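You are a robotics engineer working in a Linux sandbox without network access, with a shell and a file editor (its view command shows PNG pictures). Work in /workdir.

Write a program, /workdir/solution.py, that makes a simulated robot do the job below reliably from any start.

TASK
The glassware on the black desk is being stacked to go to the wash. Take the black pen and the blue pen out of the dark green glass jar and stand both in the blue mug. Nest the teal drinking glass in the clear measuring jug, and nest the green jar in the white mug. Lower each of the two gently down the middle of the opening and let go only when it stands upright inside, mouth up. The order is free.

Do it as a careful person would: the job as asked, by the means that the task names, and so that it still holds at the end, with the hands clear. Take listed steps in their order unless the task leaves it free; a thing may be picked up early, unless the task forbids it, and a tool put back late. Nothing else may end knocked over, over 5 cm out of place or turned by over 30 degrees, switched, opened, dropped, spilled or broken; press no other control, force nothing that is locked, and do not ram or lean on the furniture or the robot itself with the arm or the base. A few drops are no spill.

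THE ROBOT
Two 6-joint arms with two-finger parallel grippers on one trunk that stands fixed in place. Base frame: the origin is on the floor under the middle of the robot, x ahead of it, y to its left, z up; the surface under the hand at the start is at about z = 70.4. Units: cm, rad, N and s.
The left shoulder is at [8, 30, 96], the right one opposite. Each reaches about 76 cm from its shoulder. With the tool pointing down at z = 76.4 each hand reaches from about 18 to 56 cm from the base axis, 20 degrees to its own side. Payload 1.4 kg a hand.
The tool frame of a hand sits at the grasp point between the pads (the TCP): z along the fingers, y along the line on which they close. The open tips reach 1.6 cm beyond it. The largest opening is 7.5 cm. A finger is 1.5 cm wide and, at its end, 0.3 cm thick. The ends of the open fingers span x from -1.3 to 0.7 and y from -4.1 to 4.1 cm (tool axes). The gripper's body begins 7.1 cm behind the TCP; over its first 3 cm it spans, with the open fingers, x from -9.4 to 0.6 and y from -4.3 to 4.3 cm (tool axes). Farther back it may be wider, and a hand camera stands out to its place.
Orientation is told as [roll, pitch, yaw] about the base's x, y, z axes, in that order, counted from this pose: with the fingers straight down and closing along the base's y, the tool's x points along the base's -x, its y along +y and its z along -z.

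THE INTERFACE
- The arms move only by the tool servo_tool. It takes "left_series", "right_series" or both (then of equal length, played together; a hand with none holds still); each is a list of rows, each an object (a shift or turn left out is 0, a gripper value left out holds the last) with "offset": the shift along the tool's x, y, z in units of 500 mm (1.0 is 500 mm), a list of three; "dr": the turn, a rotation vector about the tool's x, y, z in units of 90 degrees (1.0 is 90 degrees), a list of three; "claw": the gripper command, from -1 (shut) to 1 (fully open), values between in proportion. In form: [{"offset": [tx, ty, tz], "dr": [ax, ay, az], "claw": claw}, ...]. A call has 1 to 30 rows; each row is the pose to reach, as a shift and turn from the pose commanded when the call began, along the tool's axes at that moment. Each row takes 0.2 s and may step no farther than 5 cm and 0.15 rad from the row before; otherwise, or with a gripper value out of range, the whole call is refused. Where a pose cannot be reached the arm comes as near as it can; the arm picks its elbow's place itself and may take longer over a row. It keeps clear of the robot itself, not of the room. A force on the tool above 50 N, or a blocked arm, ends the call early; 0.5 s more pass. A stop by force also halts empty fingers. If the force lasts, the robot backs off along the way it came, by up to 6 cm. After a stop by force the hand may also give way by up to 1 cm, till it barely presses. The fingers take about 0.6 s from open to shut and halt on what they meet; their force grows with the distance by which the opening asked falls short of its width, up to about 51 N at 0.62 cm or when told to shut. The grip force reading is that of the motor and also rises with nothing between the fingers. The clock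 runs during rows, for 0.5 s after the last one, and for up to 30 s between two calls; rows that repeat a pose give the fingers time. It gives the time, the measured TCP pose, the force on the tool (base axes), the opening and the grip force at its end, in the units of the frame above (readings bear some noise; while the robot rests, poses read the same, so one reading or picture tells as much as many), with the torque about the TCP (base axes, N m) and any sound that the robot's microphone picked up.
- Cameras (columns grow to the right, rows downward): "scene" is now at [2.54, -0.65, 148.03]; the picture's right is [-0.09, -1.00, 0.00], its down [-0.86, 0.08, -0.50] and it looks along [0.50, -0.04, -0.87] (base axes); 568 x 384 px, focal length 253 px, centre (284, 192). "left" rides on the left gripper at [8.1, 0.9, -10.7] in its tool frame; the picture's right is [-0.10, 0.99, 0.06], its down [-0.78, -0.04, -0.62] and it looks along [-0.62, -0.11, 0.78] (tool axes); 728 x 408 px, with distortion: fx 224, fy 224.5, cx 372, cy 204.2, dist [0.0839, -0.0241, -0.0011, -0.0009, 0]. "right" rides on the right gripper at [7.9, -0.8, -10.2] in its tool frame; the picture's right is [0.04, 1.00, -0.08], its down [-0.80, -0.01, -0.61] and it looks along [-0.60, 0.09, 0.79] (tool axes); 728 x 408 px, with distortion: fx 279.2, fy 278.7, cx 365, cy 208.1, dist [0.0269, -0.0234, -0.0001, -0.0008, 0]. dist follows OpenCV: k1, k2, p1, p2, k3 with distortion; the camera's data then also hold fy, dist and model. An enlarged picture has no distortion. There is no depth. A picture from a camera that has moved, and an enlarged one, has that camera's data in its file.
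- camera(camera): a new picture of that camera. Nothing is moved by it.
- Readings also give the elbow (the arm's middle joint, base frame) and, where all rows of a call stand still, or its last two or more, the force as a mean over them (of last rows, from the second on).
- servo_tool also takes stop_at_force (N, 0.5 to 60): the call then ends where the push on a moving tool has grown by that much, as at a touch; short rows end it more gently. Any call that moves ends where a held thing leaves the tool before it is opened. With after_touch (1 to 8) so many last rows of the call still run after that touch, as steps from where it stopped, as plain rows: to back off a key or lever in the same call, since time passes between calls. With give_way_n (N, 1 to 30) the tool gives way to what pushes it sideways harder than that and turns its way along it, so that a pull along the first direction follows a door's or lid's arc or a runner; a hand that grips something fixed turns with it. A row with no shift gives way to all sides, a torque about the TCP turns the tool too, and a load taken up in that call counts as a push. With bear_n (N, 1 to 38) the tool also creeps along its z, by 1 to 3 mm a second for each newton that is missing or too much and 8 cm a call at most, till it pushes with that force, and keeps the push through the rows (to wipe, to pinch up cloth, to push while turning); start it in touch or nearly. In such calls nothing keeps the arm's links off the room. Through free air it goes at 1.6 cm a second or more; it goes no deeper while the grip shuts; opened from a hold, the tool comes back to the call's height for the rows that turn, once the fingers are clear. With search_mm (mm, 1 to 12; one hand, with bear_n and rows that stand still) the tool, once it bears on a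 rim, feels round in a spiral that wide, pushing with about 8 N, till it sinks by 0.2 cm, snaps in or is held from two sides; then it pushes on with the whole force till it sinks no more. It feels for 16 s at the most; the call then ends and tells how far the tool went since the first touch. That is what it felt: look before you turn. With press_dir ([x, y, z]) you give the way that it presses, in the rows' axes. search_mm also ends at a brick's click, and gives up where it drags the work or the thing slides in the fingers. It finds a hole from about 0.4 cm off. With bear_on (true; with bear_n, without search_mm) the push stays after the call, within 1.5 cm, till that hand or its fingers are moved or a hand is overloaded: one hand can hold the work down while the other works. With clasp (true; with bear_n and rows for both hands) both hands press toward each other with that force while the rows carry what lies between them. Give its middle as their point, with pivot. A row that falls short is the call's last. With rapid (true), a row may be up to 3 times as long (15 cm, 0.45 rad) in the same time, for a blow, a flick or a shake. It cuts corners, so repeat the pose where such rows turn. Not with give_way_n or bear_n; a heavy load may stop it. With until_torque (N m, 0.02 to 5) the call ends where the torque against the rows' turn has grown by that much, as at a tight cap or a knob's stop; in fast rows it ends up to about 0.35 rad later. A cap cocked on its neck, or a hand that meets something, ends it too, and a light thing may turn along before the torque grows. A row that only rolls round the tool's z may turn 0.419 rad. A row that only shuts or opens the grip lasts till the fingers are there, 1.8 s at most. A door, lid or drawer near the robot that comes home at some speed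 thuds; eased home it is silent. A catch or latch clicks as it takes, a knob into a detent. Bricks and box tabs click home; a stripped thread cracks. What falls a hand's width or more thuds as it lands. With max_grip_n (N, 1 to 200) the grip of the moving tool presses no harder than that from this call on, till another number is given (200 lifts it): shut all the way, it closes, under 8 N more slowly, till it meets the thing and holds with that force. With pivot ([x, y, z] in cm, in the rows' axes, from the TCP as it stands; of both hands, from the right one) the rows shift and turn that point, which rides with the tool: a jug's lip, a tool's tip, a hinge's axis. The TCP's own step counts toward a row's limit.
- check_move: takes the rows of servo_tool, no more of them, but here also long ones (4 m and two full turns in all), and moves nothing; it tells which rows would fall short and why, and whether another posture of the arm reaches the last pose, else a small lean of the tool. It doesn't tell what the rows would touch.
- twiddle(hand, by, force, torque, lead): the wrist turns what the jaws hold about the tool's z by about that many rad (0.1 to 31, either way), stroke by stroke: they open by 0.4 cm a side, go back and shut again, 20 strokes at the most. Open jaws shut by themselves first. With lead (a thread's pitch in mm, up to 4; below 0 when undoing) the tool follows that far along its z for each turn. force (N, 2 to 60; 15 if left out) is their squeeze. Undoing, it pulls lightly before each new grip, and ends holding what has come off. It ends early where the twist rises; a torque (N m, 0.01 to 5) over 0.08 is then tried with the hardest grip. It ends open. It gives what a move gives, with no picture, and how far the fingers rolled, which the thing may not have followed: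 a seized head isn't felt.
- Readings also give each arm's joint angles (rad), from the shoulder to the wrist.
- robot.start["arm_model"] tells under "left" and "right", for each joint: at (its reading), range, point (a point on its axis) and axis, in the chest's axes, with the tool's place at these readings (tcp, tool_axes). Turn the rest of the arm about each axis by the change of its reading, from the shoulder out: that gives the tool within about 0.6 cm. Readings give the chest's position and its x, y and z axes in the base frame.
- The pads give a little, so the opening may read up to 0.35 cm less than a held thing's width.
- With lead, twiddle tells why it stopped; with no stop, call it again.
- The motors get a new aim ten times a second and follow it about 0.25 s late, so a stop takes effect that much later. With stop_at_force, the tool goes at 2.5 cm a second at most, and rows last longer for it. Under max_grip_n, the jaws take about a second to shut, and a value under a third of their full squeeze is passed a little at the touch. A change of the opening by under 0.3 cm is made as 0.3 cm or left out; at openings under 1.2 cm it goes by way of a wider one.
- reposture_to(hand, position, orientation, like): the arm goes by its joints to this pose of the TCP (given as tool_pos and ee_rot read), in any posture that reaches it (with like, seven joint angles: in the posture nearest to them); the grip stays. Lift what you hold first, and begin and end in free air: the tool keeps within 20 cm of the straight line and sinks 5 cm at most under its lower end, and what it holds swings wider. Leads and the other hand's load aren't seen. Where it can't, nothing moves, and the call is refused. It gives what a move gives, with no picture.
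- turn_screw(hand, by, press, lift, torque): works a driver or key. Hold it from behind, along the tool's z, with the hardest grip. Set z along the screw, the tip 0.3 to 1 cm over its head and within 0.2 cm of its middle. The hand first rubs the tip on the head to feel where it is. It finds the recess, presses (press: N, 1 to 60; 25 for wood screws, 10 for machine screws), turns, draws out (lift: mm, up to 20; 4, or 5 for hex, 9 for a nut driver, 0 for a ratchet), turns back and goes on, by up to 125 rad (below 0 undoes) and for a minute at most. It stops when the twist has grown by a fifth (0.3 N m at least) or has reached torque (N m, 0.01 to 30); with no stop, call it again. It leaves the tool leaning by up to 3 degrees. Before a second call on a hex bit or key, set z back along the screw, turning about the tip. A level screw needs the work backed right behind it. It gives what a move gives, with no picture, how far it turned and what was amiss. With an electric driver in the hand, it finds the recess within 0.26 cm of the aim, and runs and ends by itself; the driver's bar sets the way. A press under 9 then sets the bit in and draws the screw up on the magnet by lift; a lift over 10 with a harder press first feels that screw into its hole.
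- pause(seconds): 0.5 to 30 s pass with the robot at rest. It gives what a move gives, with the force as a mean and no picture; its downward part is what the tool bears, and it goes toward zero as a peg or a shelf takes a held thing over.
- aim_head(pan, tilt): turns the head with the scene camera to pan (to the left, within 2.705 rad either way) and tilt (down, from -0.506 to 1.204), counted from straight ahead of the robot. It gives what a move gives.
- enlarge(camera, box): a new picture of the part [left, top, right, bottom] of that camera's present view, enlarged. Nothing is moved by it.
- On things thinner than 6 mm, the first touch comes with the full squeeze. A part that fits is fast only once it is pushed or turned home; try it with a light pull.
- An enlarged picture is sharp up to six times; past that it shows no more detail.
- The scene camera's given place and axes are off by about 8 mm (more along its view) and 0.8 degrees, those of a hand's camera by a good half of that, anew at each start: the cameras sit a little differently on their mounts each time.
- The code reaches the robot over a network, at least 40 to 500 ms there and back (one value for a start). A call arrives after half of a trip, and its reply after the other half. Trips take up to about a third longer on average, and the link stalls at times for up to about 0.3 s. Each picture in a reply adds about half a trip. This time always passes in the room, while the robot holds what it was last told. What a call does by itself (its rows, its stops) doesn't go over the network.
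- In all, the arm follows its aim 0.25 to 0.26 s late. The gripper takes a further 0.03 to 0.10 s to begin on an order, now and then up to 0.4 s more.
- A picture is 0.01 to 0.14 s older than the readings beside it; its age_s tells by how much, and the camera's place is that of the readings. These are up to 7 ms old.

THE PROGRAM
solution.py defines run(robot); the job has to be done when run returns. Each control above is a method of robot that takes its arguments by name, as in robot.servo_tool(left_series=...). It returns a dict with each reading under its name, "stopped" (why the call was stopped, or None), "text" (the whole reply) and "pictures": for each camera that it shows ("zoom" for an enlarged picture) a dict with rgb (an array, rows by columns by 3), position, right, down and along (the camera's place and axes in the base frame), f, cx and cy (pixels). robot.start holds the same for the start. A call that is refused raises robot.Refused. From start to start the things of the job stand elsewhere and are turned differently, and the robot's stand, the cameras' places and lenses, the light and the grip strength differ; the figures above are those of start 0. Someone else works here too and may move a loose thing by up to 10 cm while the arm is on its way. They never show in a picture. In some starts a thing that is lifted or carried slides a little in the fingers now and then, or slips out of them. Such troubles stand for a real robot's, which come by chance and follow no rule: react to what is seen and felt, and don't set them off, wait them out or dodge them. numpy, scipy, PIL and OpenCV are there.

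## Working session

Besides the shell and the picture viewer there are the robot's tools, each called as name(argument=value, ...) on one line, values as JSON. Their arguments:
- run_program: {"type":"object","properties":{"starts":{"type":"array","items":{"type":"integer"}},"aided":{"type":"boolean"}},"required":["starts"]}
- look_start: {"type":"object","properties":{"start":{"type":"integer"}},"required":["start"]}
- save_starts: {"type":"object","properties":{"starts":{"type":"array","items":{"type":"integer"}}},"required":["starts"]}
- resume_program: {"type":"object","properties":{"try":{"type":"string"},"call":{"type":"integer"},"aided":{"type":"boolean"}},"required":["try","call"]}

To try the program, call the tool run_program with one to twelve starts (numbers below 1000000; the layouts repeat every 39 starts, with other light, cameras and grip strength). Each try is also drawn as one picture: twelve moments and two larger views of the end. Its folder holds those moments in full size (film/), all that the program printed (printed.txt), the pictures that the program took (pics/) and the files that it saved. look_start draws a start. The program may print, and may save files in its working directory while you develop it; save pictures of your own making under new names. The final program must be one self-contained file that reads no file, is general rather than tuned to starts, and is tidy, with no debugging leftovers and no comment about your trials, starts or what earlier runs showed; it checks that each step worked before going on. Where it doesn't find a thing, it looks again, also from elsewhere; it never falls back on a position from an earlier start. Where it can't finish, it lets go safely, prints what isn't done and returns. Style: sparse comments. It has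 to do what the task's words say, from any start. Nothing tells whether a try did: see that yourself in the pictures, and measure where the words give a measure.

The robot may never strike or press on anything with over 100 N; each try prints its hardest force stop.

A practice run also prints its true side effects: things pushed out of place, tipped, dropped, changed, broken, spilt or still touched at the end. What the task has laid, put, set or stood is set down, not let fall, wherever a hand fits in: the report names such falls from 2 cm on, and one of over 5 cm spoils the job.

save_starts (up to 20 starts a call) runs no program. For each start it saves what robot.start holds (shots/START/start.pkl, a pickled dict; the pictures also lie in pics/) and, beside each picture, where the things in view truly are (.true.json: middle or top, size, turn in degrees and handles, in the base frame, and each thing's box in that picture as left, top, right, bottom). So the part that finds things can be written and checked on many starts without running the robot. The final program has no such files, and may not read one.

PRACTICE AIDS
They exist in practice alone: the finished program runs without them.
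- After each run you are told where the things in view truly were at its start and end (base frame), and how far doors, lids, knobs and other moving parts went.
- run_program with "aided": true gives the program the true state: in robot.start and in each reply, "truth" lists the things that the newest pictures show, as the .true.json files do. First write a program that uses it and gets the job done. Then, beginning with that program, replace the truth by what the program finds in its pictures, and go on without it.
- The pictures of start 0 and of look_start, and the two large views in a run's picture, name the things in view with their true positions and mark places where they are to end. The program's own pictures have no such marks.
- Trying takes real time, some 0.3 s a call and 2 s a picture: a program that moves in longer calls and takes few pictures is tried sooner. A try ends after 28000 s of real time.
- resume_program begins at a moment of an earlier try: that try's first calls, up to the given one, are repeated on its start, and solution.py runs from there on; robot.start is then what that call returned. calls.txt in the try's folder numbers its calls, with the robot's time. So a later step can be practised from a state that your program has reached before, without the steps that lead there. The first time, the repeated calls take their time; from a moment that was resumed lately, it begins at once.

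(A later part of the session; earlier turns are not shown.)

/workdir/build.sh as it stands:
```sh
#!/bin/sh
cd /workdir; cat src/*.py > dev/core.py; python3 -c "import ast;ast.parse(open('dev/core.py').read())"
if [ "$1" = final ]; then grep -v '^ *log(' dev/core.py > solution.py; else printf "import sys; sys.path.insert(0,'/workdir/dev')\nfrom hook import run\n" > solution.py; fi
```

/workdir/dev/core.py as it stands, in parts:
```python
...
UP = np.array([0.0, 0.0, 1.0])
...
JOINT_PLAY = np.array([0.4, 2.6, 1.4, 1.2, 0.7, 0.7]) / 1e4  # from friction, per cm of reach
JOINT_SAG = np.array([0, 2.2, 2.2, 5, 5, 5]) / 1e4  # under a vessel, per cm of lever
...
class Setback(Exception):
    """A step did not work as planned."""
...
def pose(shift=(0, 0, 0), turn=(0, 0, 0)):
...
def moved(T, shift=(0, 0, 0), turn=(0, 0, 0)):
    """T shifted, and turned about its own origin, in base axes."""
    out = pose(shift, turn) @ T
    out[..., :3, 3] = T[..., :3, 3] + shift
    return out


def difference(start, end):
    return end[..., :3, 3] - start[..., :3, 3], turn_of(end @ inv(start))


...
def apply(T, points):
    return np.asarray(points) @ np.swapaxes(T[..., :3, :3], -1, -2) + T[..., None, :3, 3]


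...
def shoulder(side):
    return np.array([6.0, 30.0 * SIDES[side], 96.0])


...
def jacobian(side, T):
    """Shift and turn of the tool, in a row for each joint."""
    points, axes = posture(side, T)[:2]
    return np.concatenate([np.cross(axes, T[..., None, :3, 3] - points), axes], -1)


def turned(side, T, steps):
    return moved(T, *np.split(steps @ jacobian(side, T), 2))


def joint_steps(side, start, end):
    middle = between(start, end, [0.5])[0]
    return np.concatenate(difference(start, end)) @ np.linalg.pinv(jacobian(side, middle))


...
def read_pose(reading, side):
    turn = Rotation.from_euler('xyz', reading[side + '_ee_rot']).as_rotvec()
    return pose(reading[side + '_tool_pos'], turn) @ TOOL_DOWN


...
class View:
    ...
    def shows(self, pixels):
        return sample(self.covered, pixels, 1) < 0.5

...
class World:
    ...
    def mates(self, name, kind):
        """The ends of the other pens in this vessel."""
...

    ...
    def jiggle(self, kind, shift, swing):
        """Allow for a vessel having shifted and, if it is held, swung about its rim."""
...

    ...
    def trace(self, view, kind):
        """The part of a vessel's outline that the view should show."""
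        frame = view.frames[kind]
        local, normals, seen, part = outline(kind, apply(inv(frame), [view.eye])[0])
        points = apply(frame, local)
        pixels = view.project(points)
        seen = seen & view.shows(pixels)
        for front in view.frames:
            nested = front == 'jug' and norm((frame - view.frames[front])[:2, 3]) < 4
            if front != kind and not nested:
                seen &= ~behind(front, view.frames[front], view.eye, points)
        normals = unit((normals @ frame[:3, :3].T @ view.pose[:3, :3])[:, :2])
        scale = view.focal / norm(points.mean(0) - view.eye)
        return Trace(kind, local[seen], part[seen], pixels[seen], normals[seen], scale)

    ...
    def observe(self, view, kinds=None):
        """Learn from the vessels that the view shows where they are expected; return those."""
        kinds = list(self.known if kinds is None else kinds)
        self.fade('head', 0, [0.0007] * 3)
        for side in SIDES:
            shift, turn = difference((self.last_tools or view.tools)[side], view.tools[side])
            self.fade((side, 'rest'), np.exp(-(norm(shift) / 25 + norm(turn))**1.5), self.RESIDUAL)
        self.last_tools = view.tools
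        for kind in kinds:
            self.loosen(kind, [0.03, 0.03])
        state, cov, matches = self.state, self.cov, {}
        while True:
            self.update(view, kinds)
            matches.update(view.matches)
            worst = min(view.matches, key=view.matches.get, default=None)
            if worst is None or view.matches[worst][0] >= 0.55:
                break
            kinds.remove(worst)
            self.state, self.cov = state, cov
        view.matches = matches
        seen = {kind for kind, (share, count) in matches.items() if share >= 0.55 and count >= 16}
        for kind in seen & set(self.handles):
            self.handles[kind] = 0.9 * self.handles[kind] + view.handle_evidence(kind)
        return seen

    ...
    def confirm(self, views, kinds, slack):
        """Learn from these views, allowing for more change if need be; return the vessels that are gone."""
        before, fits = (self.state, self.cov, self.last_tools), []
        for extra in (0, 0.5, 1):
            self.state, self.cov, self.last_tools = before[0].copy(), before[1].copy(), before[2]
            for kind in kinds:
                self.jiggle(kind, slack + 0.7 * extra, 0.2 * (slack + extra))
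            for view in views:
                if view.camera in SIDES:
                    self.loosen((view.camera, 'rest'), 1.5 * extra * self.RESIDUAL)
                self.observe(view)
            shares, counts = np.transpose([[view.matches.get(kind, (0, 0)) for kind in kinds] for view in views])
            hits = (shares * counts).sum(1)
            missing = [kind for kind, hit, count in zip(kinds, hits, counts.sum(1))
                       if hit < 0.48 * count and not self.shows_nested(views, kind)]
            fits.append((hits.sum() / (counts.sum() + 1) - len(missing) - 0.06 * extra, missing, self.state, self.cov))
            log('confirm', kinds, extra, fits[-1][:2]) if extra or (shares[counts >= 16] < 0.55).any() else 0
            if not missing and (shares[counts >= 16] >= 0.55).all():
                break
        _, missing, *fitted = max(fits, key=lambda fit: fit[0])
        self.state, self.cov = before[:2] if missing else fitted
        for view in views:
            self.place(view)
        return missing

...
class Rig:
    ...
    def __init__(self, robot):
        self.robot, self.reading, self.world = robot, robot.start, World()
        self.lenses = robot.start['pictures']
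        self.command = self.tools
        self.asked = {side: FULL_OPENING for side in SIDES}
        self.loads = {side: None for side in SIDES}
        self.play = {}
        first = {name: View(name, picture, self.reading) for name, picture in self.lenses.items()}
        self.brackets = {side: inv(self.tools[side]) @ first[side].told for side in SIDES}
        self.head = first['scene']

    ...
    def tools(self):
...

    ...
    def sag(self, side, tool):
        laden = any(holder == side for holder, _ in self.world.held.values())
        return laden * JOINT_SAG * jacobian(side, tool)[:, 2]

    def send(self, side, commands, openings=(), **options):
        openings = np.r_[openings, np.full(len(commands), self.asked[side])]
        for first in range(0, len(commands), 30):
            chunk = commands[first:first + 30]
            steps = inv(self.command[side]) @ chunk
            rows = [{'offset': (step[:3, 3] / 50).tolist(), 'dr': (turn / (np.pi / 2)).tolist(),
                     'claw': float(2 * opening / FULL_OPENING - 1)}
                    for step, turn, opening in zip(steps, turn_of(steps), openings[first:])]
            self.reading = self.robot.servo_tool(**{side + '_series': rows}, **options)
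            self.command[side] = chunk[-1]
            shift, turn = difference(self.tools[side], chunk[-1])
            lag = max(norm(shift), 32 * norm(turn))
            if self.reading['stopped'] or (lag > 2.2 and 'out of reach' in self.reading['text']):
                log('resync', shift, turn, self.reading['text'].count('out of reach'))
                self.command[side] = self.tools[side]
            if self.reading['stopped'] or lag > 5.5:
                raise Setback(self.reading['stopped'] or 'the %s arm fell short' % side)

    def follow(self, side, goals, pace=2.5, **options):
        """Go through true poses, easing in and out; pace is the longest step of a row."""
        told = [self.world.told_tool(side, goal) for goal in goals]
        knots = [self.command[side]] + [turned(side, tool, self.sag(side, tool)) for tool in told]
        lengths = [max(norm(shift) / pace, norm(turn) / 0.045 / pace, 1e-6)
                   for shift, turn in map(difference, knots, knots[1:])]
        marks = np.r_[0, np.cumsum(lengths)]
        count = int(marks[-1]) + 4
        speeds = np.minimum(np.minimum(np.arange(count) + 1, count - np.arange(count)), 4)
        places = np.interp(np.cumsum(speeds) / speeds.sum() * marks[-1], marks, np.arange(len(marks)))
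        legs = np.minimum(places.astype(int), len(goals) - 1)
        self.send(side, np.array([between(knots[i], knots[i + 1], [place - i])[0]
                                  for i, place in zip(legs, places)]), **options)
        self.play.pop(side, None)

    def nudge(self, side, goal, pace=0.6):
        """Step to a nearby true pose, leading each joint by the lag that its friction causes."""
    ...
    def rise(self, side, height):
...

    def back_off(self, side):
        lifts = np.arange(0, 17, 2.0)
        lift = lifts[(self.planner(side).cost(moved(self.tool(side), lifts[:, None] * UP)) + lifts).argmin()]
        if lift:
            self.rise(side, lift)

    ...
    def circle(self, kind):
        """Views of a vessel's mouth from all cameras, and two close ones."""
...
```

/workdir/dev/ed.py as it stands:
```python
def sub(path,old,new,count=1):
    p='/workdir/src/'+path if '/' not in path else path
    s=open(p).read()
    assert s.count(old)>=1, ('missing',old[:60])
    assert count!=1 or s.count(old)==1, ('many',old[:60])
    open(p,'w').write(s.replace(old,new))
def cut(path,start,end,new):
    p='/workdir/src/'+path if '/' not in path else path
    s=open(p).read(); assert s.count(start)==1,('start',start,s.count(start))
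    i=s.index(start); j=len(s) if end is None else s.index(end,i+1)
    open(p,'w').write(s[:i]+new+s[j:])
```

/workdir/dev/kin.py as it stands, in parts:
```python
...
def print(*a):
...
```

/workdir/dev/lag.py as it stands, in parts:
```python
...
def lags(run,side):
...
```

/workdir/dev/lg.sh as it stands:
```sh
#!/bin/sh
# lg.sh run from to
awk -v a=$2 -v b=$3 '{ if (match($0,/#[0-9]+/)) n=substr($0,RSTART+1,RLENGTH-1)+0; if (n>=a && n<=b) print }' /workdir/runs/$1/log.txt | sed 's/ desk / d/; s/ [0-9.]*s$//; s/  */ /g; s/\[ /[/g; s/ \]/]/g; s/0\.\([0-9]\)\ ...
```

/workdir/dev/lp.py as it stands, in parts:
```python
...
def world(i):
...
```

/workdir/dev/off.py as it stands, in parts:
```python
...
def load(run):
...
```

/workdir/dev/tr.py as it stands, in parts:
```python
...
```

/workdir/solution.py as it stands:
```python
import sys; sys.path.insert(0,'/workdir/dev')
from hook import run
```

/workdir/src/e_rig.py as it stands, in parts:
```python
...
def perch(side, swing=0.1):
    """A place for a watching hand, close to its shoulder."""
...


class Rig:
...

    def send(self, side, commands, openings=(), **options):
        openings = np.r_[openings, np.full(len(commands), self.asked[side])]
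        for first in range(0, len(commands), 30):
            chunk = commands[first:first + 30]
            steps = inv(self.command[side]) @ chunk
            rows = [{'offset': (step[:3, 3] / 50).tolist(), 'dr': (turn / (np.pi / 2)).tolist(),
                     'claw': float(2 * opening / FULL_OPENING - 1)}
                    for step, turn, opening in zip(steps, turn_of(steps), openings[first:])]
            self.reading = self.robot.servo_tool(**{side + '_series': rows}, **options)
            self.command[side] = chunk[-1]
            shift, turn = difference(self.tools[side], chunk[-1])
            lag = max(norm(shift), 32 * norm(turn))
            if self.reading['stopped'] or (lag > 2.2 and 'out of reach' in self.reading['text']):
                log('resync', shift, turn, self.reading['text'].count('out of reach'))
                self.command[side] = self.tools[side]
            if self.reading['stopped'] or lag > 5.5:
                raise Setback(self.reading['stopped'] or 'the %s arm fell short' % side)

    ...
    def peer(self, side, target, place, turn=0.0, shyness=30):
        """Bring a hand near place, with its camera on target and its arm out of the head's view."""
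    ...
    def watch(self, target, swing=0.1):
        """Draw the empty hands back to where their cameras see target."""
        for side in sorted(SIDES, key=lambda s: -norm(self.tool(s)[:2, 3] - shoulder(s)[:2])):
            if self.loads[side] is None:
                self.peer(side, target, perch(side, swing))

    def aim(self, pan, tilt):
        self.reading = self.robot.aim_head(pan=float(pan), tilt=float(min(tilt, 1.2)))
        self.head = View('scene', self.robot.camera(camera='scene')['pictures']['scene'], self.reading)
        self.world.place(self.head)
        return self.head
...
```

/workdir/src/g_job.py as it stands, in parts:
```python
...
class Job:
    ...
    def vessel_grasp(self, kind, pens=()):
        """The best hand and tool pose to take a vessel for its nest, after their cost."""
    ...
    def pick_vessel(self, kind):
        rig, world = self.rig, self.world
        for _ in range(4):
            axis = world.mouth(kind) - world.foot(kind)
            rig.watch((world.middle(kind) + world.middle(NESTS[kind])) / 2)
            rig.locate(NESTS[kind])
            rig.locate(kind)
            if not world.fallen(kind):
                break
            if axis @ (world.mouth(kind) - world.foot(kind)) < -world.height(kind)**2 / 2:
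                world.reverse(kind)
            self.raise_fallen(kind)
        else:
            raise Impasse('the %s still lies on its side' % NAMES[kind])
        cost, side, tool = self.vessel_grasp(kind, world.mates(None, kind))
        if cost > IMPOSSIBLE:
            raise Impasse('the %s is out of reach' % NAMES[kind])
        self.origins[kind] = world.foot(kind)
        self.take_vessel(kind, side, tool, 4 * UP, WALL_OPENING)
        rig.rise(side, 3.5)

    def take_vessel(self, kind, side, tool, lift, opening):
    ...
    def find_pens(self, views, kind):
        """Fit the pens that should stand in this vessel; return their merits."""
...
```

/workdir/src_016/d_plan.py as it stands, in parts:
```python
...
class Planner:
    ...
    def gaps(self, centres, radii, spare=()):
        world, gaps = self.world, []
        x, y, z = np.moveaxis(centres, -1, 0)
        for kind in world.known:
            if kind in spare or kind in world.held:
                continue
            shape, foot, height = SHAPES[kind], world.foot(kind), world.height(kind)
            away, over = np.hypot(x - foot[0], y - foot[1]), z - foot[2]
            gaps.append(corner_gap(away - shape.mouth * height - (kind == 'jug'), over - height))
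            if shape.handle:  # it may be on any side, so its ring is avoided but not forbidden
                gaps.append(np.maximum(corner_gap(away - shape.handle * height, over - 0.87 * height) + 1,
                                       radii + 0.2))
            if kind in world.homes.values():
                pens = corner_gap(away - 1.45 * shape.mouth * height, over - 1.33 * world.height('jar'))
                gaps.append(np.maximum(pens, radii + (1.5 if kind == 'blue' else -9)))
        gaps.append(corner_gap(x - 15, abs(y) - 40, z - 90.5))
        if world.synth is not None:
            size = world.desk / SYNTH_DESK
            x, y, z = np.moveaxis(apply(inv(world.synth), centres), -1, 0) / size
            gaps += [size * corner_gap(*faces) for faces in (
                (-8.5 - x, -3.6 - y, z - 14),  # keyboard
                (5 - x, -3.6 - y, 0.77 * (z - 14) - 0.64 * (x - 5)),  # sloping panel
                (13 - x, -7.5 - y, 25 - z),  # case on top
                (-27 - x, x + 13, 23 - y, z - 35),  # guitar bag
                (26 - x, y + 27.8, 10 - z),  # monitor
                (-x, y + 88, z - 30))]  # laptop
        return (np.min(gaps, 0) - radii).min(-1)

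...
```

View /workdir/v/m.png

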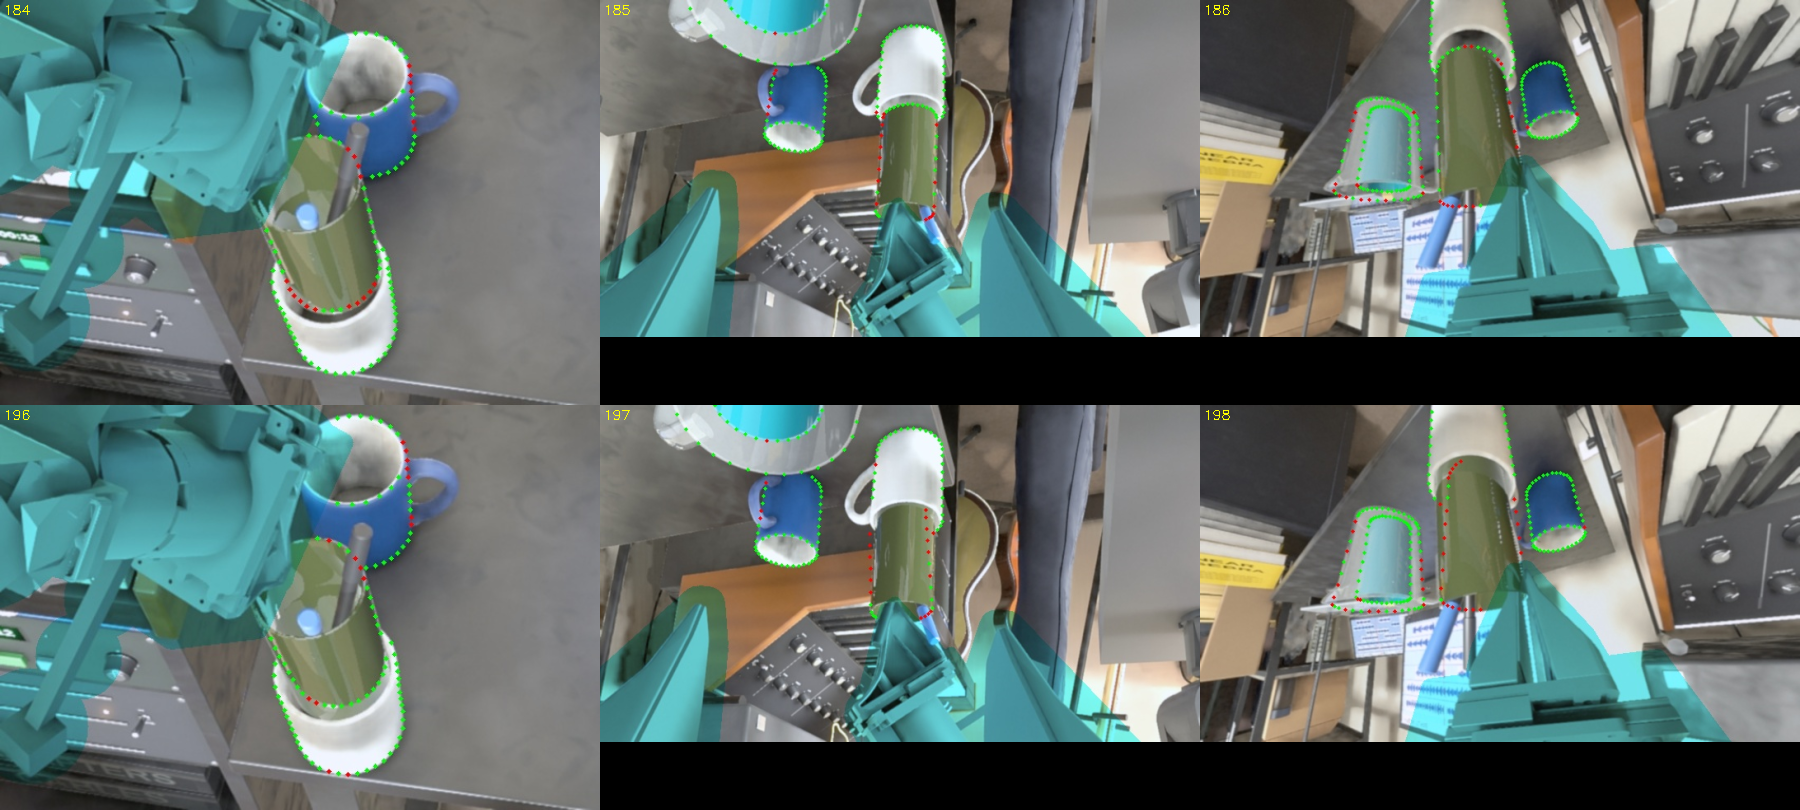

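```bash
cd /workdir/dev; export OMP_NUM_THREADS=1 OPENBLAS_NUM_THREADS=1; cat ins.py | head -40; python3 - <<'E'
import pickle,numpy as np,core as C
np.set_printoptions(precision=2,suppress=True,linewidth=200)
s,c=pickle.load(open('../runs/028_start70/calls.pkl','rb')); rd=s
for i,(n,k,r) in enumerate(c[:215]):
    if 'left_tool_pos' in r: rd=r
    if i>135 and k.get('camera')=='scene':
        for t in r['truth']:
            if t['name']=='pen jar': print(i+1,t['centre'],t['tilt'],t['foot_top_z'],C.apply(C.inv(C.read_pose(rd,'left')),[t['centre']])[0],rd['left_grip_width'],rd['left_grip_force'],np.subtract(t['centre'],rd['left_tool_pos']))
E
sed -n '/def colour/,/def contrast/p;/def edges/,/def pen_ev/p' ../src/b_pictures.py; sh lg.sh 028_start70 122 152 170 | grep -e plan -e held -e grip -e 'jar:' | sed 's/glass:[^ ]* //; s/jug:[^ ]* //; s/blue:[^ ]* //; s/ d70.*//' | tr '\n' ';'
```

```text
"""estimated vs true offset of a held vessel's middle from its nest's axis"""
import pickle,sys,glob,os,re,numpy as np
from tr import cups
np.set_printoptions(precision=2,suppress=True,linewidth=200,sign=' ',floatmode='fixed')
for d in sorted(sum([glob.glob('/workdir/runs/'+a) for a in sys.argv[1:]],[])):
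    start,calls=pickle.load(open(d+'/calls.pkl','rb')); n0=0
    for l in open(d+'/log.txt'):
        m=re.match(r' \. #(\d+) held (jar|glass) \[(.*?)\] \[(.*?)\] \[(.*?)\]',l)
        if not m: continue
        i,kind=int(m[1]),m[2]; off,lean,st=[np.array(m[j].split(),float) for j in (3,4,5)]
        if np.hypot(*off[:2])>2: continue
        T={}
        for j in range(i-3,i):
            for t in calls[j][2].get('truth',[]): T[t['name'],round(t['centre'][0]/4),round(t['centre'][1]/4)]=t
        me=[t for t in T.values() if t['name']==dict(jar='pen jar',glass='drinking glass')[kind]]
        if not me: continue
        me=me[0]; c=np.array(me['centre'])
        ns=[x for x in cups(T.values()) if x[0]==dict(jar='mug',glass='jug')[kind] and np.hypot(*(x[1]-c)[:2])<3]
        if not ns: continue
        lean=np.radians(lean); est=off[:2]+st[5]/2*np.array([lean[1],-lean[0]]); true=(c-ns[0][1])[:2]
        zt=me['foot_top_z'][0]-ns[0][1][2]-dict(jar=.105,glass=.03)[kind]*ns[0][2]
        print(os.path.basename(d)[:3]+os.path.basename(d)[9:].rjust(4),i,kind[0],'z %.1f/%.1f'%(off[2],zt),'true',true,'err',est-true,'tilt %.1f/%s'%(np.degrees(np.hypot(*lean[:2])),me.get('tilt')))
147 [63.4, 6.6, 79.2] 0 [73.7, 84.6] [ 3.17 -2.56  4.39] 0.49 51.3 [-0.31 -2.78 -5.3 ]
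150 [63.4, 6.6, 79.2] 0 [73.7, 84.6] [ 3.17 -2.56  4.39] 0.49 51.3 [-0.31 -2.78 -5.3 ]
155 [33.7, 15.0, 86.6] 1 [81.1, 92.0] [ 2.98 -2.52  4.23] 0.49 51.6 [-1.18 -2.43 -5.08]
159 [33.7, 15.0, 86.6] 1 [81.1, 92.0] [ 2.98 -2.52  4.23] 0.49 51.0 [-1.18 -2.43 -5.08]
164 [33.8, 14.8, 85.1] 1 [79.6, 90.6] [ 2.98 -2.51  4.3 ] 0.49 50.7 [-0.98 -2.61 -5.09]
171 [33.6, 14.9, 85.1] 1 [79.7, 90.6] [ 2.98 -2.44  4.34] 0.49 50.6 [-1.06 -2.57 -5.09]
178 [33.7, 15.0, 85.2] 1 [79.7, 90.6] [ 2.93 -2.42  4.28] 0.49 50.6 [-0.95 -2.53 -5.05]
184 [33.7, 14.7, 85.3] 2 [79.7, 90.8] [ 2.88 -2.47  4.28] 0.49 51.4 [-1.04 -2.66 -4.96]
189 [33.7, 15.1, 85.1] 1 [79.6, 90.5] [ 2.96 -2.34  4.31] 0.49 51.0 [-0.96 -2.43 -5.1 ]
196 [34.0, 14.2, 83.4] 3 [77.8, 89.1] [ 2.86 -2.41  4.31] 0.49 51.6 [-0.99 -2.7  -4.93]
201 [33.3, 14.4, 80.5] 5 [74.7, 86.2] [ 2.78 -2.41  4.28] 0.49 51.7 [-1.33 -2.53 -4.87]
207 [33.2, 14.4, 88.4] 5 [82.6, 94.1] [ 2.89 -2.35  4.3 ] 0.49 50.9 [-1.41 -2.45 -4.94]
210 [33.2, 14.4, 88.4] 5 [82.6, 94.1] [ 2.89 -2.35  4.3 ] 0.49 50.9 [-1.41 -2.45 -4.94]
215 [32.3, 14.7, 86.7] 1 [81.3, 92.2] [ 2.96 -2.38  4.32] 0.49 50.7 [-1.11 -2.24 -5.18]
    def colour(self, kind, pixels):
        if kind not in self.maps:
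            self.maps[kind] = likeness(kind, self.image)
        return sample(self.maps[kind], pixels)

    def contrast(self, kind, part, pixels, outward):
    def edges(self, trace, reach):
        """Distance along each normal to the vessel's edge, its noise, and how clear that edge is."""
        kind, _, part, pixels, normals, scale = trace
        noise, tangents = np.hypot(0.8, 0.07 * scale), normals[:, ::-1] * (1, -1)
        # Before a bright background, reflections hide the jar's outermost green.
        shades = sample(self.image, pixels + np.multiply.outer((-0.9, -0.15, 0.1), scale * normals))[..., 1]
        glare = (kind == 'jar') * scale * np.clip(1.5 * shades[1:].max(0) / np.median(shades[0] + 1) - 2, 0, 1)
        steps = np.arange(-round(reach * noise + 0.45 * glare.max()) - 1, reach * noise + 1.5, 0.5)[:, None]
        noises, line = np.hypot(noise, 0.25 * glare * (steps < 0)), pixels + steps[..., None] * normals
        slope = norm(sum(s * np.sqrt(sample(self.image, line + 0.75 * s * normals + k * tangents) + 30)
                         for k in (-1.5, 0, 1.5) for s in (1, -1)), axis=-1)
        clear = self.contrast(kind, part, line, np.maximum(2.5, 0.22 * scale + 0.1 * glare)[:, None] * normals)
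        peak = (slope[1:-1] >= slope[:-2]) & (slope[1:-1] > slope[2:])
        merit = peak * (np.sqrt(slope) * clear.clip(0) / (1 + (steps / noises / reach)**2))[1:-1]
        i, j = merit.argmax(0) + 1, np.arange(len(pixels))
        a, b, c = slope[i - 1, j], slope[i, j], slope[i + 1, j]
        distance = steps[i, 0] + 0.25 * np.clip((c - a) / (abs(2 * b - a - c) + 1e-6), -1, 1)
        return distance, noises[i, j], clear[i, j] * (clear[i, j] > 0.2) * (merit.max(0) > 0)

    def pen_evidence(self, name, ends, radius, mates=()):
 obs #127 scene f1494 jar:.88/48; obs #128 right f991 jar:.90/41; obs #129 left f1037 jar:.85/46; . #129 plan jar left 19.1 0.65 1 2.0 0.0; . #129 plan jar right 64.4 1.0 1 1.25 0.0; obs #132 scene f1494 jar:.86/43; obs #133 right f992 jar:.85/41; obs #134 left f233 jar:.85/48; grip #144 left 0 -> 0.49 51.1; obs #147 scene f1494 jar:.89/36; obs #148 right f960 jar:.88/33; obs #149 left f249 jar:.84/38; . #149 held jar [29.49 -8.1 2.49] [-0.16 0.39 0.] [-0.28 -0.12 -0.01 -0. 0.01 10.8] 0.49; obs #152 left f245 jar:.82/38;
```

```bash
cd /workdir/dev; export OMP_NUM_THREADS=1 OPENBLAS_NUM_THREADS=1; python3 ins.py 028_start70 | grep ' j '; python3 - <<'E'
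import cv2,numpy as np
R='../runs/028_start70/v/'
a=[cv2.resize(cv2.imread(R+f'{i}.jpg')[20:300,230:450],None,fx=2,fy=2) for i in (157,173,186,191)]
b=[cv2.resize(cv2.imread(R+f'{i}.jpg')[20:300,270:490],None,fx=2,fy=2) for i in (156,172,185,190)]
cv2.imwrite('/workdir/v/m.png',np.vstack([np.hstack(a),np.hstack(b)]))
E
```

```text
028  70 157 j z 9.7/9.7 true [-0.02  0.10] err [ 0.03  0.05] tilt 2.4/1
028  70 161 j z 9.7/9.7 true [-0.02  0.10] err [-0.00  0.05] tilt 2.6/1
028  70 166 j z 8.3/8.2 true [ 0.08 -0.10] err [ 0.11  0.09] tilt 1.4/1
028  70 173 j z 8.3/8.3 true [-0.12  0.00] err [-0.01 -0.02] tilt 1.1/1
028  70 180 j z 8.4/8.3 true [-0.02  0.10] err [ 0.05  0.07] tilt 1.3/1
028  70 186 j z 8.4/8.3 true [-0.02 -0.20] err [-0.01  0.00] tilt 1.3/2
028  70 191 j z 8.3/8.2 true [-0.02  0.20] err [ 0.18  0.11] tilt 2.0/1
028  70 198 j z 6.6/6.4 true [-0.02  0.00] err [ 0.53  0.16] tilt 4.5/3
028  70 209 j z 11.5/11.2 true [ 0.48 -0.04] err [-1.30  0.24] tilt 6.0/5
028  70 217 j z 9.8/9.9 true [-0.42  0.26] err [ 0.11  0.02] tilt 1.7/1
028  70 221 j z 9.9/9.9 true [-0.42  0.26] err [ 0.12  0.02] tilt 1.9/1
028  70 228 j z 8.5/8.5 true [-0.02 -0.14] err [ 0.11  0.04] tilt 1.1/1
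028  70 233 j z 8.4/8.4 true [-0.22 -0.14] err [ 0.13  0.02] tilt 0.2/0
028  70 238 j z 8.4/8.4 true [-0.02  0.16] err [ 0.09  0.04] tilt 0.9/0
028  70 242 j z 8.4/8.4 true [-0.22 -0.04] err [ 0.08  0.07] tilt 0.3/0
028  70 246 j z 8.5/8.5 true [-0.02 -0.14] err [ 0.06  0.03] tilt 0.5/0
028  70 252 j z 6.1/6.1 true [-0.12 -0.04] err [ 0.15  0.04] tilt 0.3/0
028  70 257 j z 3.8/3.8 true [-0.02  0.06] err [ 0.14 -0.02] tilt 0.4/1
028  70 262 j z 0.9/0.9 true [-0.02 -0.04] err [ 0.14  0.07] tilt 0.4/0
028  70 268 j z -0.3/-0.3 true [ 0.08 -0.04] err [ 0.10 -0.01] tilt 0.2/1
```

View /workdir/v/m.png

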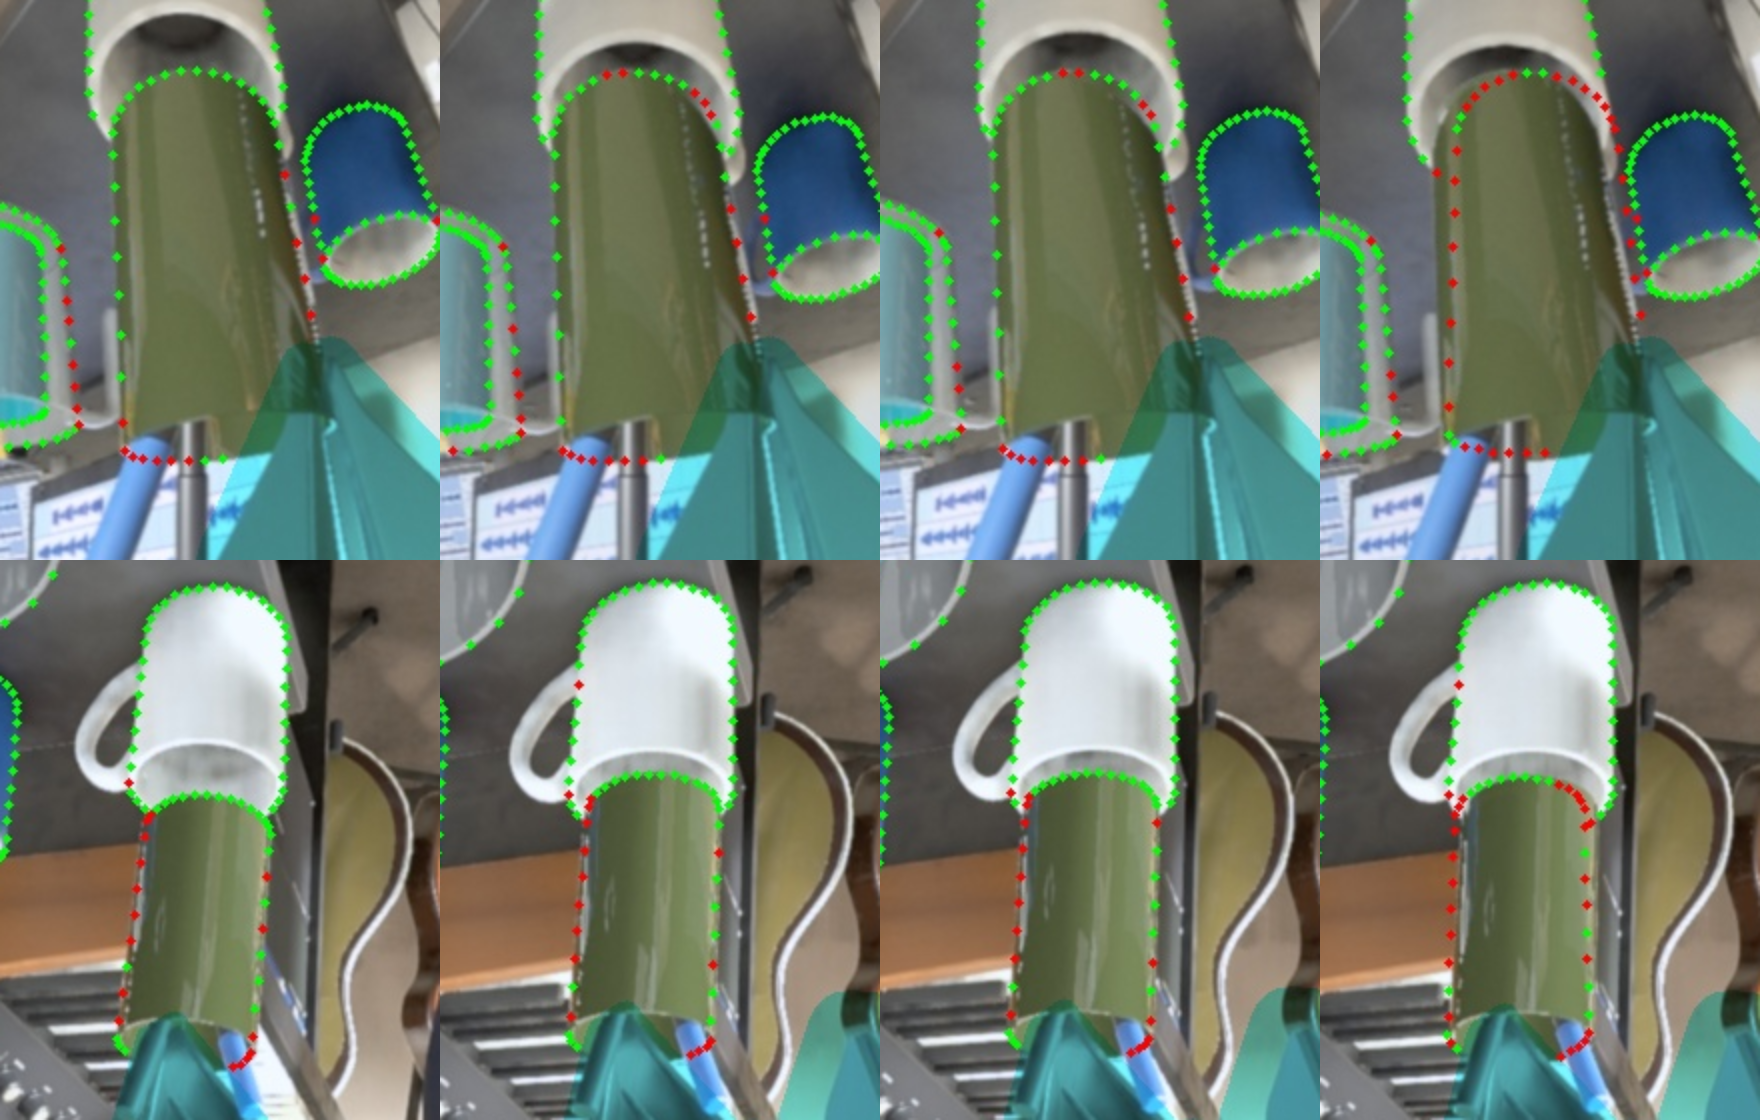

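```bash
cd /workdir/dev; export OMP_NUM_THREADS=1 OPENBLAS_NUM_THREADS=1; sed -n '/^def outline/,/^def behind/p' ../src/b_pictures.py; cp core.py /tmp/core_old.py; python3 - <<'E'
from ed import *
f='c_world.py'
sub(f,"""        seen = seen & view.shows(pixels)
        for front in view.frames:""","""        seen = seen & view.shows(pixels)
        if kind in self.held and kind in self.homes.values():  # its pens hide the far rim
            seen &= part != 0
        for front in view.frames:""")
sub(f,"if worst is None or view.matches[worst][0] >= 0.55:","if worst is None or view.matches[worst][0] >= (0.45 if worst in self.held else 0.55):")
sub(f,"""        for extra in (0, 0.5, 1):
            self.state, self.cov, self.last_tools = before[0].copy(), before[1].copy(), before[2]
            for kind in kinds:
                self.jiggle(kind, slack + 0.7 * extra, 0.2 * (slack + extra))
""","""        for extra, in_hand in ((0, 0), (0.5, 0), (0.5, 0.5), (1, 1)):
            self.state, self.cov, self.last_tools = before[0].copy(), before[1].copy(), before[2]
            for kind in kinds:
                change = in_hand if kind in self.held else extra
                self.jiggle(kind, slack + 0.7 * change, 0.2 * (slack + change))
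""")
sub(f,"""            fits.append((hits.sum() / (counts.sum() + 1) - len(missing) - 0.06 * extra, missing, self.state, self.cov))
""","""            merit = hits.sum() / (counts.sum() + 1) - len(missing) - 0.03 * (extra + in_hand)
            fits.append((merit, missing, self.state, self.cov))
""")
f='e_rig.py'
sub(f,"""        self.play = {}
""","""        self.play, self.weight = {}, 1.3
""")
sub(f,"""        return laden * JOINT_SAG * jacobian(side, tool)[:, 2]
""","""        return laden * self.weight * JOINT_SAG * jacobian(side, tool)[:, 2]

    def lag(self, side):
        shift, turn = difference(self.tools[side], self.command[side])
        return max(norm(shift), 32 * norm(turn))
""")
cut(f,"            self.reading = self.robot.servo_tool(**{side + '_series': rows}, **options)","    def follow(","""            droop = self.sag(side, chunk[-1]) @ jacobian(side, chunk[-1])[:, 2]
            allowed = max(5.5 + 1.5 * droop, self.lag(side) + 0.3)
            self.reading = self.robot.servo_tool(**{side + '_series': rows}, **options)
            self.command[side] = chunk[-1]
            lag = self.lag(side)
            if self.reading['stopped'] or (lag > 2.2 and 'out of reach' in self.reading['text']):
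                log('resync', lag, self.reading['text'].count('out of reach'))
                self.command[side] = self.tools[side]
            if self.reading['stopped'] or lag > allowed:
                raise Setback(self.reading['stopped'] or 'the %s arm fell short' % side)

""")
sub(f,"""    def back_off(self, side):""","""    def heft(self, side, height):
        \"\"\"Lift a vessel, and judge its weight by how far the arm hangs below its command.\"\"\"
        goal, self.weight = moved(self.tool(side), height * UP), 1.3
        self.nudge(side, moved(goal, -0.75 * height * UP))
        for _ in range(3):
            before = self.tools[side]
            self.nudge(side, goal)
            tool, rises = self.tools[side], jacobian(side, self.tools[side])[:, 2]
            friction = JOINT_PLAY * norm(tool[:3, 3] - shoulder(side)) * np.sign(joint_steps(side, before, tool))
            droop = (joint_steps(side, tool, self.command[side]) - friction) @ rises
            self.weight = np.clip(droop / (JOINT_SAG @ rises**2), 0.7, 3.5)
            self.play.pop(side)
            log('weight', self.weight, goal[2, 3] - self.tool(side)[2, 3])
            if goal[2, 3] - self.tool(side)[2, 3] < 1:
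                break

    def back_off(self, side):""")
f='g_job.py'
sub(f,"""        rig.rise(side, 3.5)
""","""        rig.heft(side, 3.5)
""")
sub(f,"""        cost, side, tool = self.vessel_grasp(kind, world.mates(None, kind))
""","""        if kind in world.homes.values():
            self.find_pens(rig.circle(kind), kind)
        cost, side, tool = self.vessel_grasp(kind, world.mates(None, kind))
""")
E
cd ..; sh build.sh; cd dev; sed -n '/    def send/,/    def follow/p' ../src/e_rig.py | tail -14; grep -h -B0 resync ../runs/02[0-9]*/log.txt | head -20; python3 - <<'E'
import pickle,glob
n=0
for d in sorted(glob.glob('../runs/02[78]*')):
    s,c=pickle.load(open(d+'/calls.pkl','rb'))
    for i,x in enumerate(c):
        for l in x[2]['text'].split('\n'):
            if 'out of reach' in l and n<4: print(d,i+1,l[:300]); n+=1
E
```

```text
def outline(kind, eye, n=8):
    """Outline of a vessel of height 1 as seen from eye: points, normals, validity, part.

    The parts are 0 rim, 1 foot, 2 sides, 3 the blue mug's near lip.
    """
    shape = SHAPES[kind]
    eye = eye[..., None, :]
    slope, above, below = shape.mouth - shape.foot, eye[..., 2] > 1, eye[..., 2] < 0
    flank = np.arccos(np.clip((shape.foot + slope * eye[..., 2]) / norm(eye[..., :2], axis=-1),
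                              -1, 1))
    rise, arc = (np.arange(n) + 0.5) / n, (np.arange(2 * n) + 0.5) / n - 1
    near, far = flank * arc, np.pi + (np.pi - flank) * arc
    angle = bearing(eye) + np.concatenate(
        [np.where(above, far, near), np.where(below, far, near),
         flank + 0 * rise, 0 * rise - flank, 2.2 * rise - 1.1 + 0 * flank], -1)
    part = np.repeat([0, 1, 2, 3], [2 * n, 2 * n, 2 * n, n])
    high = np.r_[np.ones(2 * n), np.zeros(2 * n), rise, rise, np.ones(n)]
    rounding = shape.heel + high * (shape.lip - shape.heel)
    radius = shape.foot + high * slope - rounding
    rounding[part == 3] *= -0.5
    cos, sin = np.cos(angle), np.sin(angle)
    points = core = vec(radius * cos, radius * sin, shape.heel + high * (1 - shape.lip - shape.heel))
    sign = np.where(np.where(part == 1, ~below, above), 1, -1)[..., None]
    for _ in range(2):
        normals = unit(np.where(part[:, None] == 2, vec(cos, sin, -slope),
                                sign * np.cross(vec(-sin, cos, 0), eye - points)))
        points = core + rounding[:, None] * normals
    lip_shows = (eye[..., 2] > 1.3) & (kind == 'blue')
    return points, normals, (part == 0) | np.where(part == 3, lip_shows, flank > 0.5), part


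def behind(kind, frame, eye, points):
                     'claw': float(2 * opening / FULL_OPENING - 1)}
                    for step, turn, opening in zip(steps, turn_of(steps), openings[first:])]
            droop = self.sag(side, chunk[-1]) @ jacobian(side, chunk[-1])[:, 2]
            allowed = max(5.5 + 1.5 * droop, self.lag(side) + 0.3)
            self.reading = self.robot.servo_tool(**{side + '_series': rows}, **options)
            self.command[side] = chunk[-1]
            lag = self.lag(side)
            if self.reading['stopped'] or (lag > 2.2 and 'out of reach' in self.reading['text']):
                log('resync', lag, self.reading['text'].count('out of reach'))
                self.command[side] = self.tools[side]
            if self.reading['stopped'] or lag > allowed:
                raise Setback(self.reading['stopped'] or 'the %s arm fell short' % side)

    def follow(self, side, goals, pace=2.5, **options):
 . #225 resync [-29.69   1.28  -3.37] [-0.   -0.01 -0.75] 0
--
 . #106 resync [0.68 0.22 0.99] [ 0.02 -0.04  0.  ] 1
--
 . #228 resync [0.4  0.08 1.74] [-0.   -0.04  0.  ] 0
--
 . #72 resync [  3.57 -11.82  -0.4 ] [-0.06 -0.01  0.72] 1
--
 . #74 resync [  3.45 -11.9   14.35] [ 0.03 -0.25  0.52] 1
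--
 . #75 resync [  3.45 -11.9   14.35] [ 0.03 -0.25  0.52] 1
--
 . #76 resync [ 3.6  -7.46 14.38] [ 0.   -0.13  0.72] 1
--
 . #297 resync [ 4.03 -0.44 -5.23] [-0.06 -0.08  0.03] 0
--
 . #319 resync [ 2.85  1.25 -7.46] [-0.   -0.03  0.03] 0
--
 . #341 resync [ 1.16  3.54 -6.52] [ 0.07  0.09 -0.02] 0
--
../runs/027_start31 314 left hand out of reach, approached as far as the arm can: row 7 (row 7: the arm would meet the other arm; short by 1.5 cm and 0.0 rad)
```

```bash
cd /workdir/dev; export OMP_NUM_THREADS=1 OPENBLAS_NUM_THREADS=1; python3 - <<'E'
import pickle,glob,re,os
seen={}
for d in sorted(glob.glob('../runs/0[12]*')):
    if not os.path.exists(d+'/calls.pkl'): continue
    s,c=pickle.load(open(d+'/calls.pkl','rb'))
    for i,x in enumerate(c):
        for l in x[2]['text'].split('\n'):
            if 'out of reach' in l or 'command' in l:
                k=re.sub(r'[-\d.]+(, )?','',l); rows=len(x[1].get('left_series',x[1].get('right_series',[])))
                if k not in seen: seen[k]=1; print(d[8:],i+1,rows,l[:260])
E
```

```text
013_start33 136 18 stopped in row 17 (right hand): the force on the tool passed its limit at 50 N (the readings are from after the stop); the commanded pose is now the measured one
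015_start2 60 20 stopped in row 7 (right hand): the held thing left the tool; the commanded pose is now the measured one
015_start2 308 26 stopped in row 8 (left hand): the held thing left the tool; the commanded pose is now the measured one
020_start7 106 4 right hand out of reach, approached as far as the arm can: row 1 (row 1: the arm can't take that pose from this posture; short by 0.0 cm and 0.052 rad)
022_start22 72 11 right hand out of reach, approached as far as the arm can: row 5 (row 5: the arm would meet the robot's body; short by 2.6 cm and 0.14 rad)
024_start22 297 20 stopped in row 20 (left hand): the arm was blocked (forearm on something outside); the commanded pose is now the measured one
024_start22 341 23 stopped in row 21 (left hand): the arm was blocked; the commanded pose is now the measured one
024_start22 356 30 left hand out of reach, approached as far as the arm can: row 19 (row 19: the arm is stretched; short by 0.3 cm and 0.035 rad)
025_start28 224 30 left hand out of reach, approached as far as the arm can: row 22 (row 22: the arm can't take that pose from this posture; short by 0.3 cm and 0.07 rad)
027_start31 314 8 left hand out of reach, approached as far as the arm can: row 7 (row 7: the arm would meet the other arm; short by 1.5 cm and 0.0 rad)
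```

```bash
cd /workdir/dev; export OMP_NUM_THREADS=1 OPENBLAS_NUM_THREADS=1; python3 - <<'E'
import pickle,numpy as np,core as C
np.set_printoptions(precision=2,suppress=True,linewidth=200)
def chain(run,side,at,n=40):
    s,c=pickle.load(open(f'../runs/{run}/calls.pkl','rb')); cmd=C.read_pose(s,side); out=[]
    for i,(nm,k,r) in enumerate(c):
        if side+'_series' in k:
            row=k[side+'_series'][-1]; cmd=cmd@C.pose(np.array(row['offset'])*50,np.array(row['dr'])*np.pi/2); t=C.read_pose(r,side)
            if r['stopped']: cmd=t
            sh,tu=C.difference(t,cmd); out.append((i+1,np.r_[sh,tu*32],'out of reach' in r['text']))
    b=[o[1] for o in out if o[0]<at][-n:]; a=[o for o in out if o[0]>=at][:n]
    print(run,at,'before',np.mean(b,0)); [print('   ',*o) for o in a[:5]]; print('   after',np.mean([o[1] for o in a[5:]],0))
chain('027_start31','left',314); chain('020_start7','right',106); chain('022_start22','right',72,12); chain('025_start28','left',224,12)
E
sh lg.sh 027_start31 305 318 170 | grep -v -e nudge -e 'obs #'
```

```text
027_start31 314 before [-0.01 -0.07 -0.05 -0.03 -0.04  0.04]
    314 [-0.34 -2.12  0.18  0.09  0.01  0.08] True
    318 [-0.53 -2.09  0.15 -0.08  0.3  -0.15] False
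    372 [-0.32 -2.14  0.24  0.19  0.22  0.07] False
    377 [-0.62 -2.1  -0.01 -0.07  0.19 -0.11] False
    381 [-0.43 -1.9   0.18  0.22  0.31  0.18] False
   after [-0.61 -2.05 -0.07  0.14  0.28  0.04]
020_start7 106 before [ 0.32  0.2   0.51  0.41 -0.64  0.01]
    106 [ 0.68  0.22  0.99  0.78 -1.37  0.01] True
    107 [ 0.06 -0.11  0.48  0.86 -1.6  -0.03] False
    108 [-0.23 -0.26  0.82  0.83 -1.77 -0.03] False
    109 [-0.61 -0.29 -0.82  0.86 -1.73  0.28] False
    110 [-0.61 -0.31 -0.81  0.86 -1.73  0.22] False
   after [-0.46 -0.39 -0.98  0.75 -1.59 -0.12]
022_start22 72 before [ 0.24  0.11  0.33  0.28 -0.43  0.08]
    72 [  3.57 -11.82  -0.4   -2.03  -0.4   23.1 ] True
    74 [ 13.54 -17.68  14.62   1.92  -7.35  39.74] True
    75 [ 23.78 -20.77  30.27   6.26 -14.74  56.11] True
    76 [ 28.47 -22.13  46.13   4.75 -21.67  78.56] True
   after nan
025_start28 224 before [ 0.05  0.06 -0.17  0.02 -0.06  0.03]
    224 [-0.26  2.56 -0.97  1.03  1.38 14.99] True
    225 [ -3.75 -15.06   0.24   0.09  -0.27  13.03] False
    226 [ -3.68 -15.03   0.15   0.    -0.26  13.23] False
    233 [ 0.38  0.73 -0.52  0.02  0.38 13.28] False
    234 [ 1.14  0.74 -0.44 -0.11  0.08 13.11] False
   after [ 1.1   0.88  0.29 -0.06 -0.24 13.47]
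 . #309 held jar [29.35 -8.97 1.5] [-1.45 0.96 0.] [-0.04 -0.23 -0.16 -0.01 0. 10.74] 0.65
 route right [62. 9. 83.] [50. 8. 95.] [37. 9. 102.] [31. 17. 92.] head 1.02 pitch 0.96
 route left [27. 32. 106.] [26. 28. 106.] [25. 24. 106.] [24. 20. 106.] head -0.46 pitch 0.45
 . #317 held jar [-0.01 -0.37 9.64] [1.55 -0.14 0.] [0.56 0.18 -0.13 0.03 -0.04 10.74] 0.62
 route left [25. 22. 106.] [25. 23. 106.] [26. 25. 106.] [27. 26. 106.] head -0.78 pitch 0.49
numpy/_core/fromnumeric.py:3860: RuntimeWarning: Mean of empty slice.
  return _methods._mean(a, axis=axis, dtype=dtype,
numpy/_core/_methods.py:144: RuntimeWarning: invalid value encountered in scalar divide
  ret = ret.dtype.type(ret / rcount)
```

```bash
cd /workdir/dev; export OMP_NUM_THREADS=1 OPENBLAS_NUM_THREADS=1; python3 - <<'E'
import numpy as np,core as C,glob,os
from lag import lags
for d in sorted(glob.glob('../runs/02[078]*')):
    run=d[8:]; o=[]
    for side in C.SIDES:
        v=[max(C.norm(sh),32*C.norm(tu)) for i,sh,tu,j,r in lags(run,side) if C.norm((r[side+'_tool_pos']-C.shoulder(side))[:2])<27 and r[side+'_tool_pos'][2]>102 and r[side+'_grip_force']<5]
        o+=[np.median(v),max(v)]
    print(run,np.round(o,1),end='; ')
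E
python3 - <<'E'
from ed import *
f='e_rig.py'
cut(f,"    def lag(self, side):","    def send(","""    def holding_command(self, side):
        \"\"\"The command that would hold the tool where it is, were there no friction.\"\"\"
        return turned(side, self.tools[side], self.sag(side, self.tools[side]))

    def lag(self, side):
        shift, turn = difference(self.holding_command(side), self.command[side])
        return max(norm(shift), 32 * norm(turn))

""")
cut(f,"            droop = self.sag(side, chunk[-1])","    def follow(","""            droop = self.sag(side, chunk[-1]) @ jacobian(side, chunk[-1])[:, 2]
            allowed = max(5.5 + droop, self.lag(side) + 0.3)
            self.reading = self.robot.servo_tool(**{side + '_series': rows}, **options)
            self.command[side] = chunk[-1]
            lag = self.lag(side)
            # The robot changes its command when it stops or cannot reach a pose.
            if self.reading['stopped']:
                self.command[side] = self.tools[side]
                raise Setback(self.reading['stopped'])
            if lag > 1.3 and 'out of reach' in self.reading['text']:
                log('resync', lag)
                self.command[side] = self.holding_command(side)
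            if lag > allowed:
                raise Setback('the %s arm fell short' % side)

""")
sub(f,"""                self.peer(side, target, perch(side, swing))

""","""                self.peer(side, target, perch(side, swing))
                if self.lag(side) > 1.2:
                    log('resync at perch', self.lag(side))
                    self.command[side] = self.tools[side]

""")
E
cd ..; sh build.sh
```

```text
020_start12 [0.3 0.6 0.3 0.5]; 020_start13 [0.3 0.5 0.4 0.6]; 020_start14 [0.3 0.5 0.3 0.5]; 020_start4 [0.4 0.5 0.3 0.6]; 020_start5 [0.3 0.5 0.3 0.5]; 020_start7 [0.3 0.8 1.6 2.1]; 027_start22 [0.3 0.7 0.3 0.8]; 027_start26 [0.3 0.5 0.3 0.6]; 027_start31 [2.1 2.5 0.3 0.5]; 027_start35 [0.3 0.6 0.3 0.5]; 028_start27 [0.3 0.5 0.3 0.5]; 028_start29 [0.3 0.5 0.4 0.6]; 028_start70 [0.3 0.5 0.3 0.6]; 028_start74 [0.3 0.6 0.4 0.8]; 
```

```bash
cd /workdir; sed -i 's/if self.lag(side) > 1.2:/if self.lag(side) > 1.0:/' src/e_rig.py; sh build.sh
```

```text
(no output)
```

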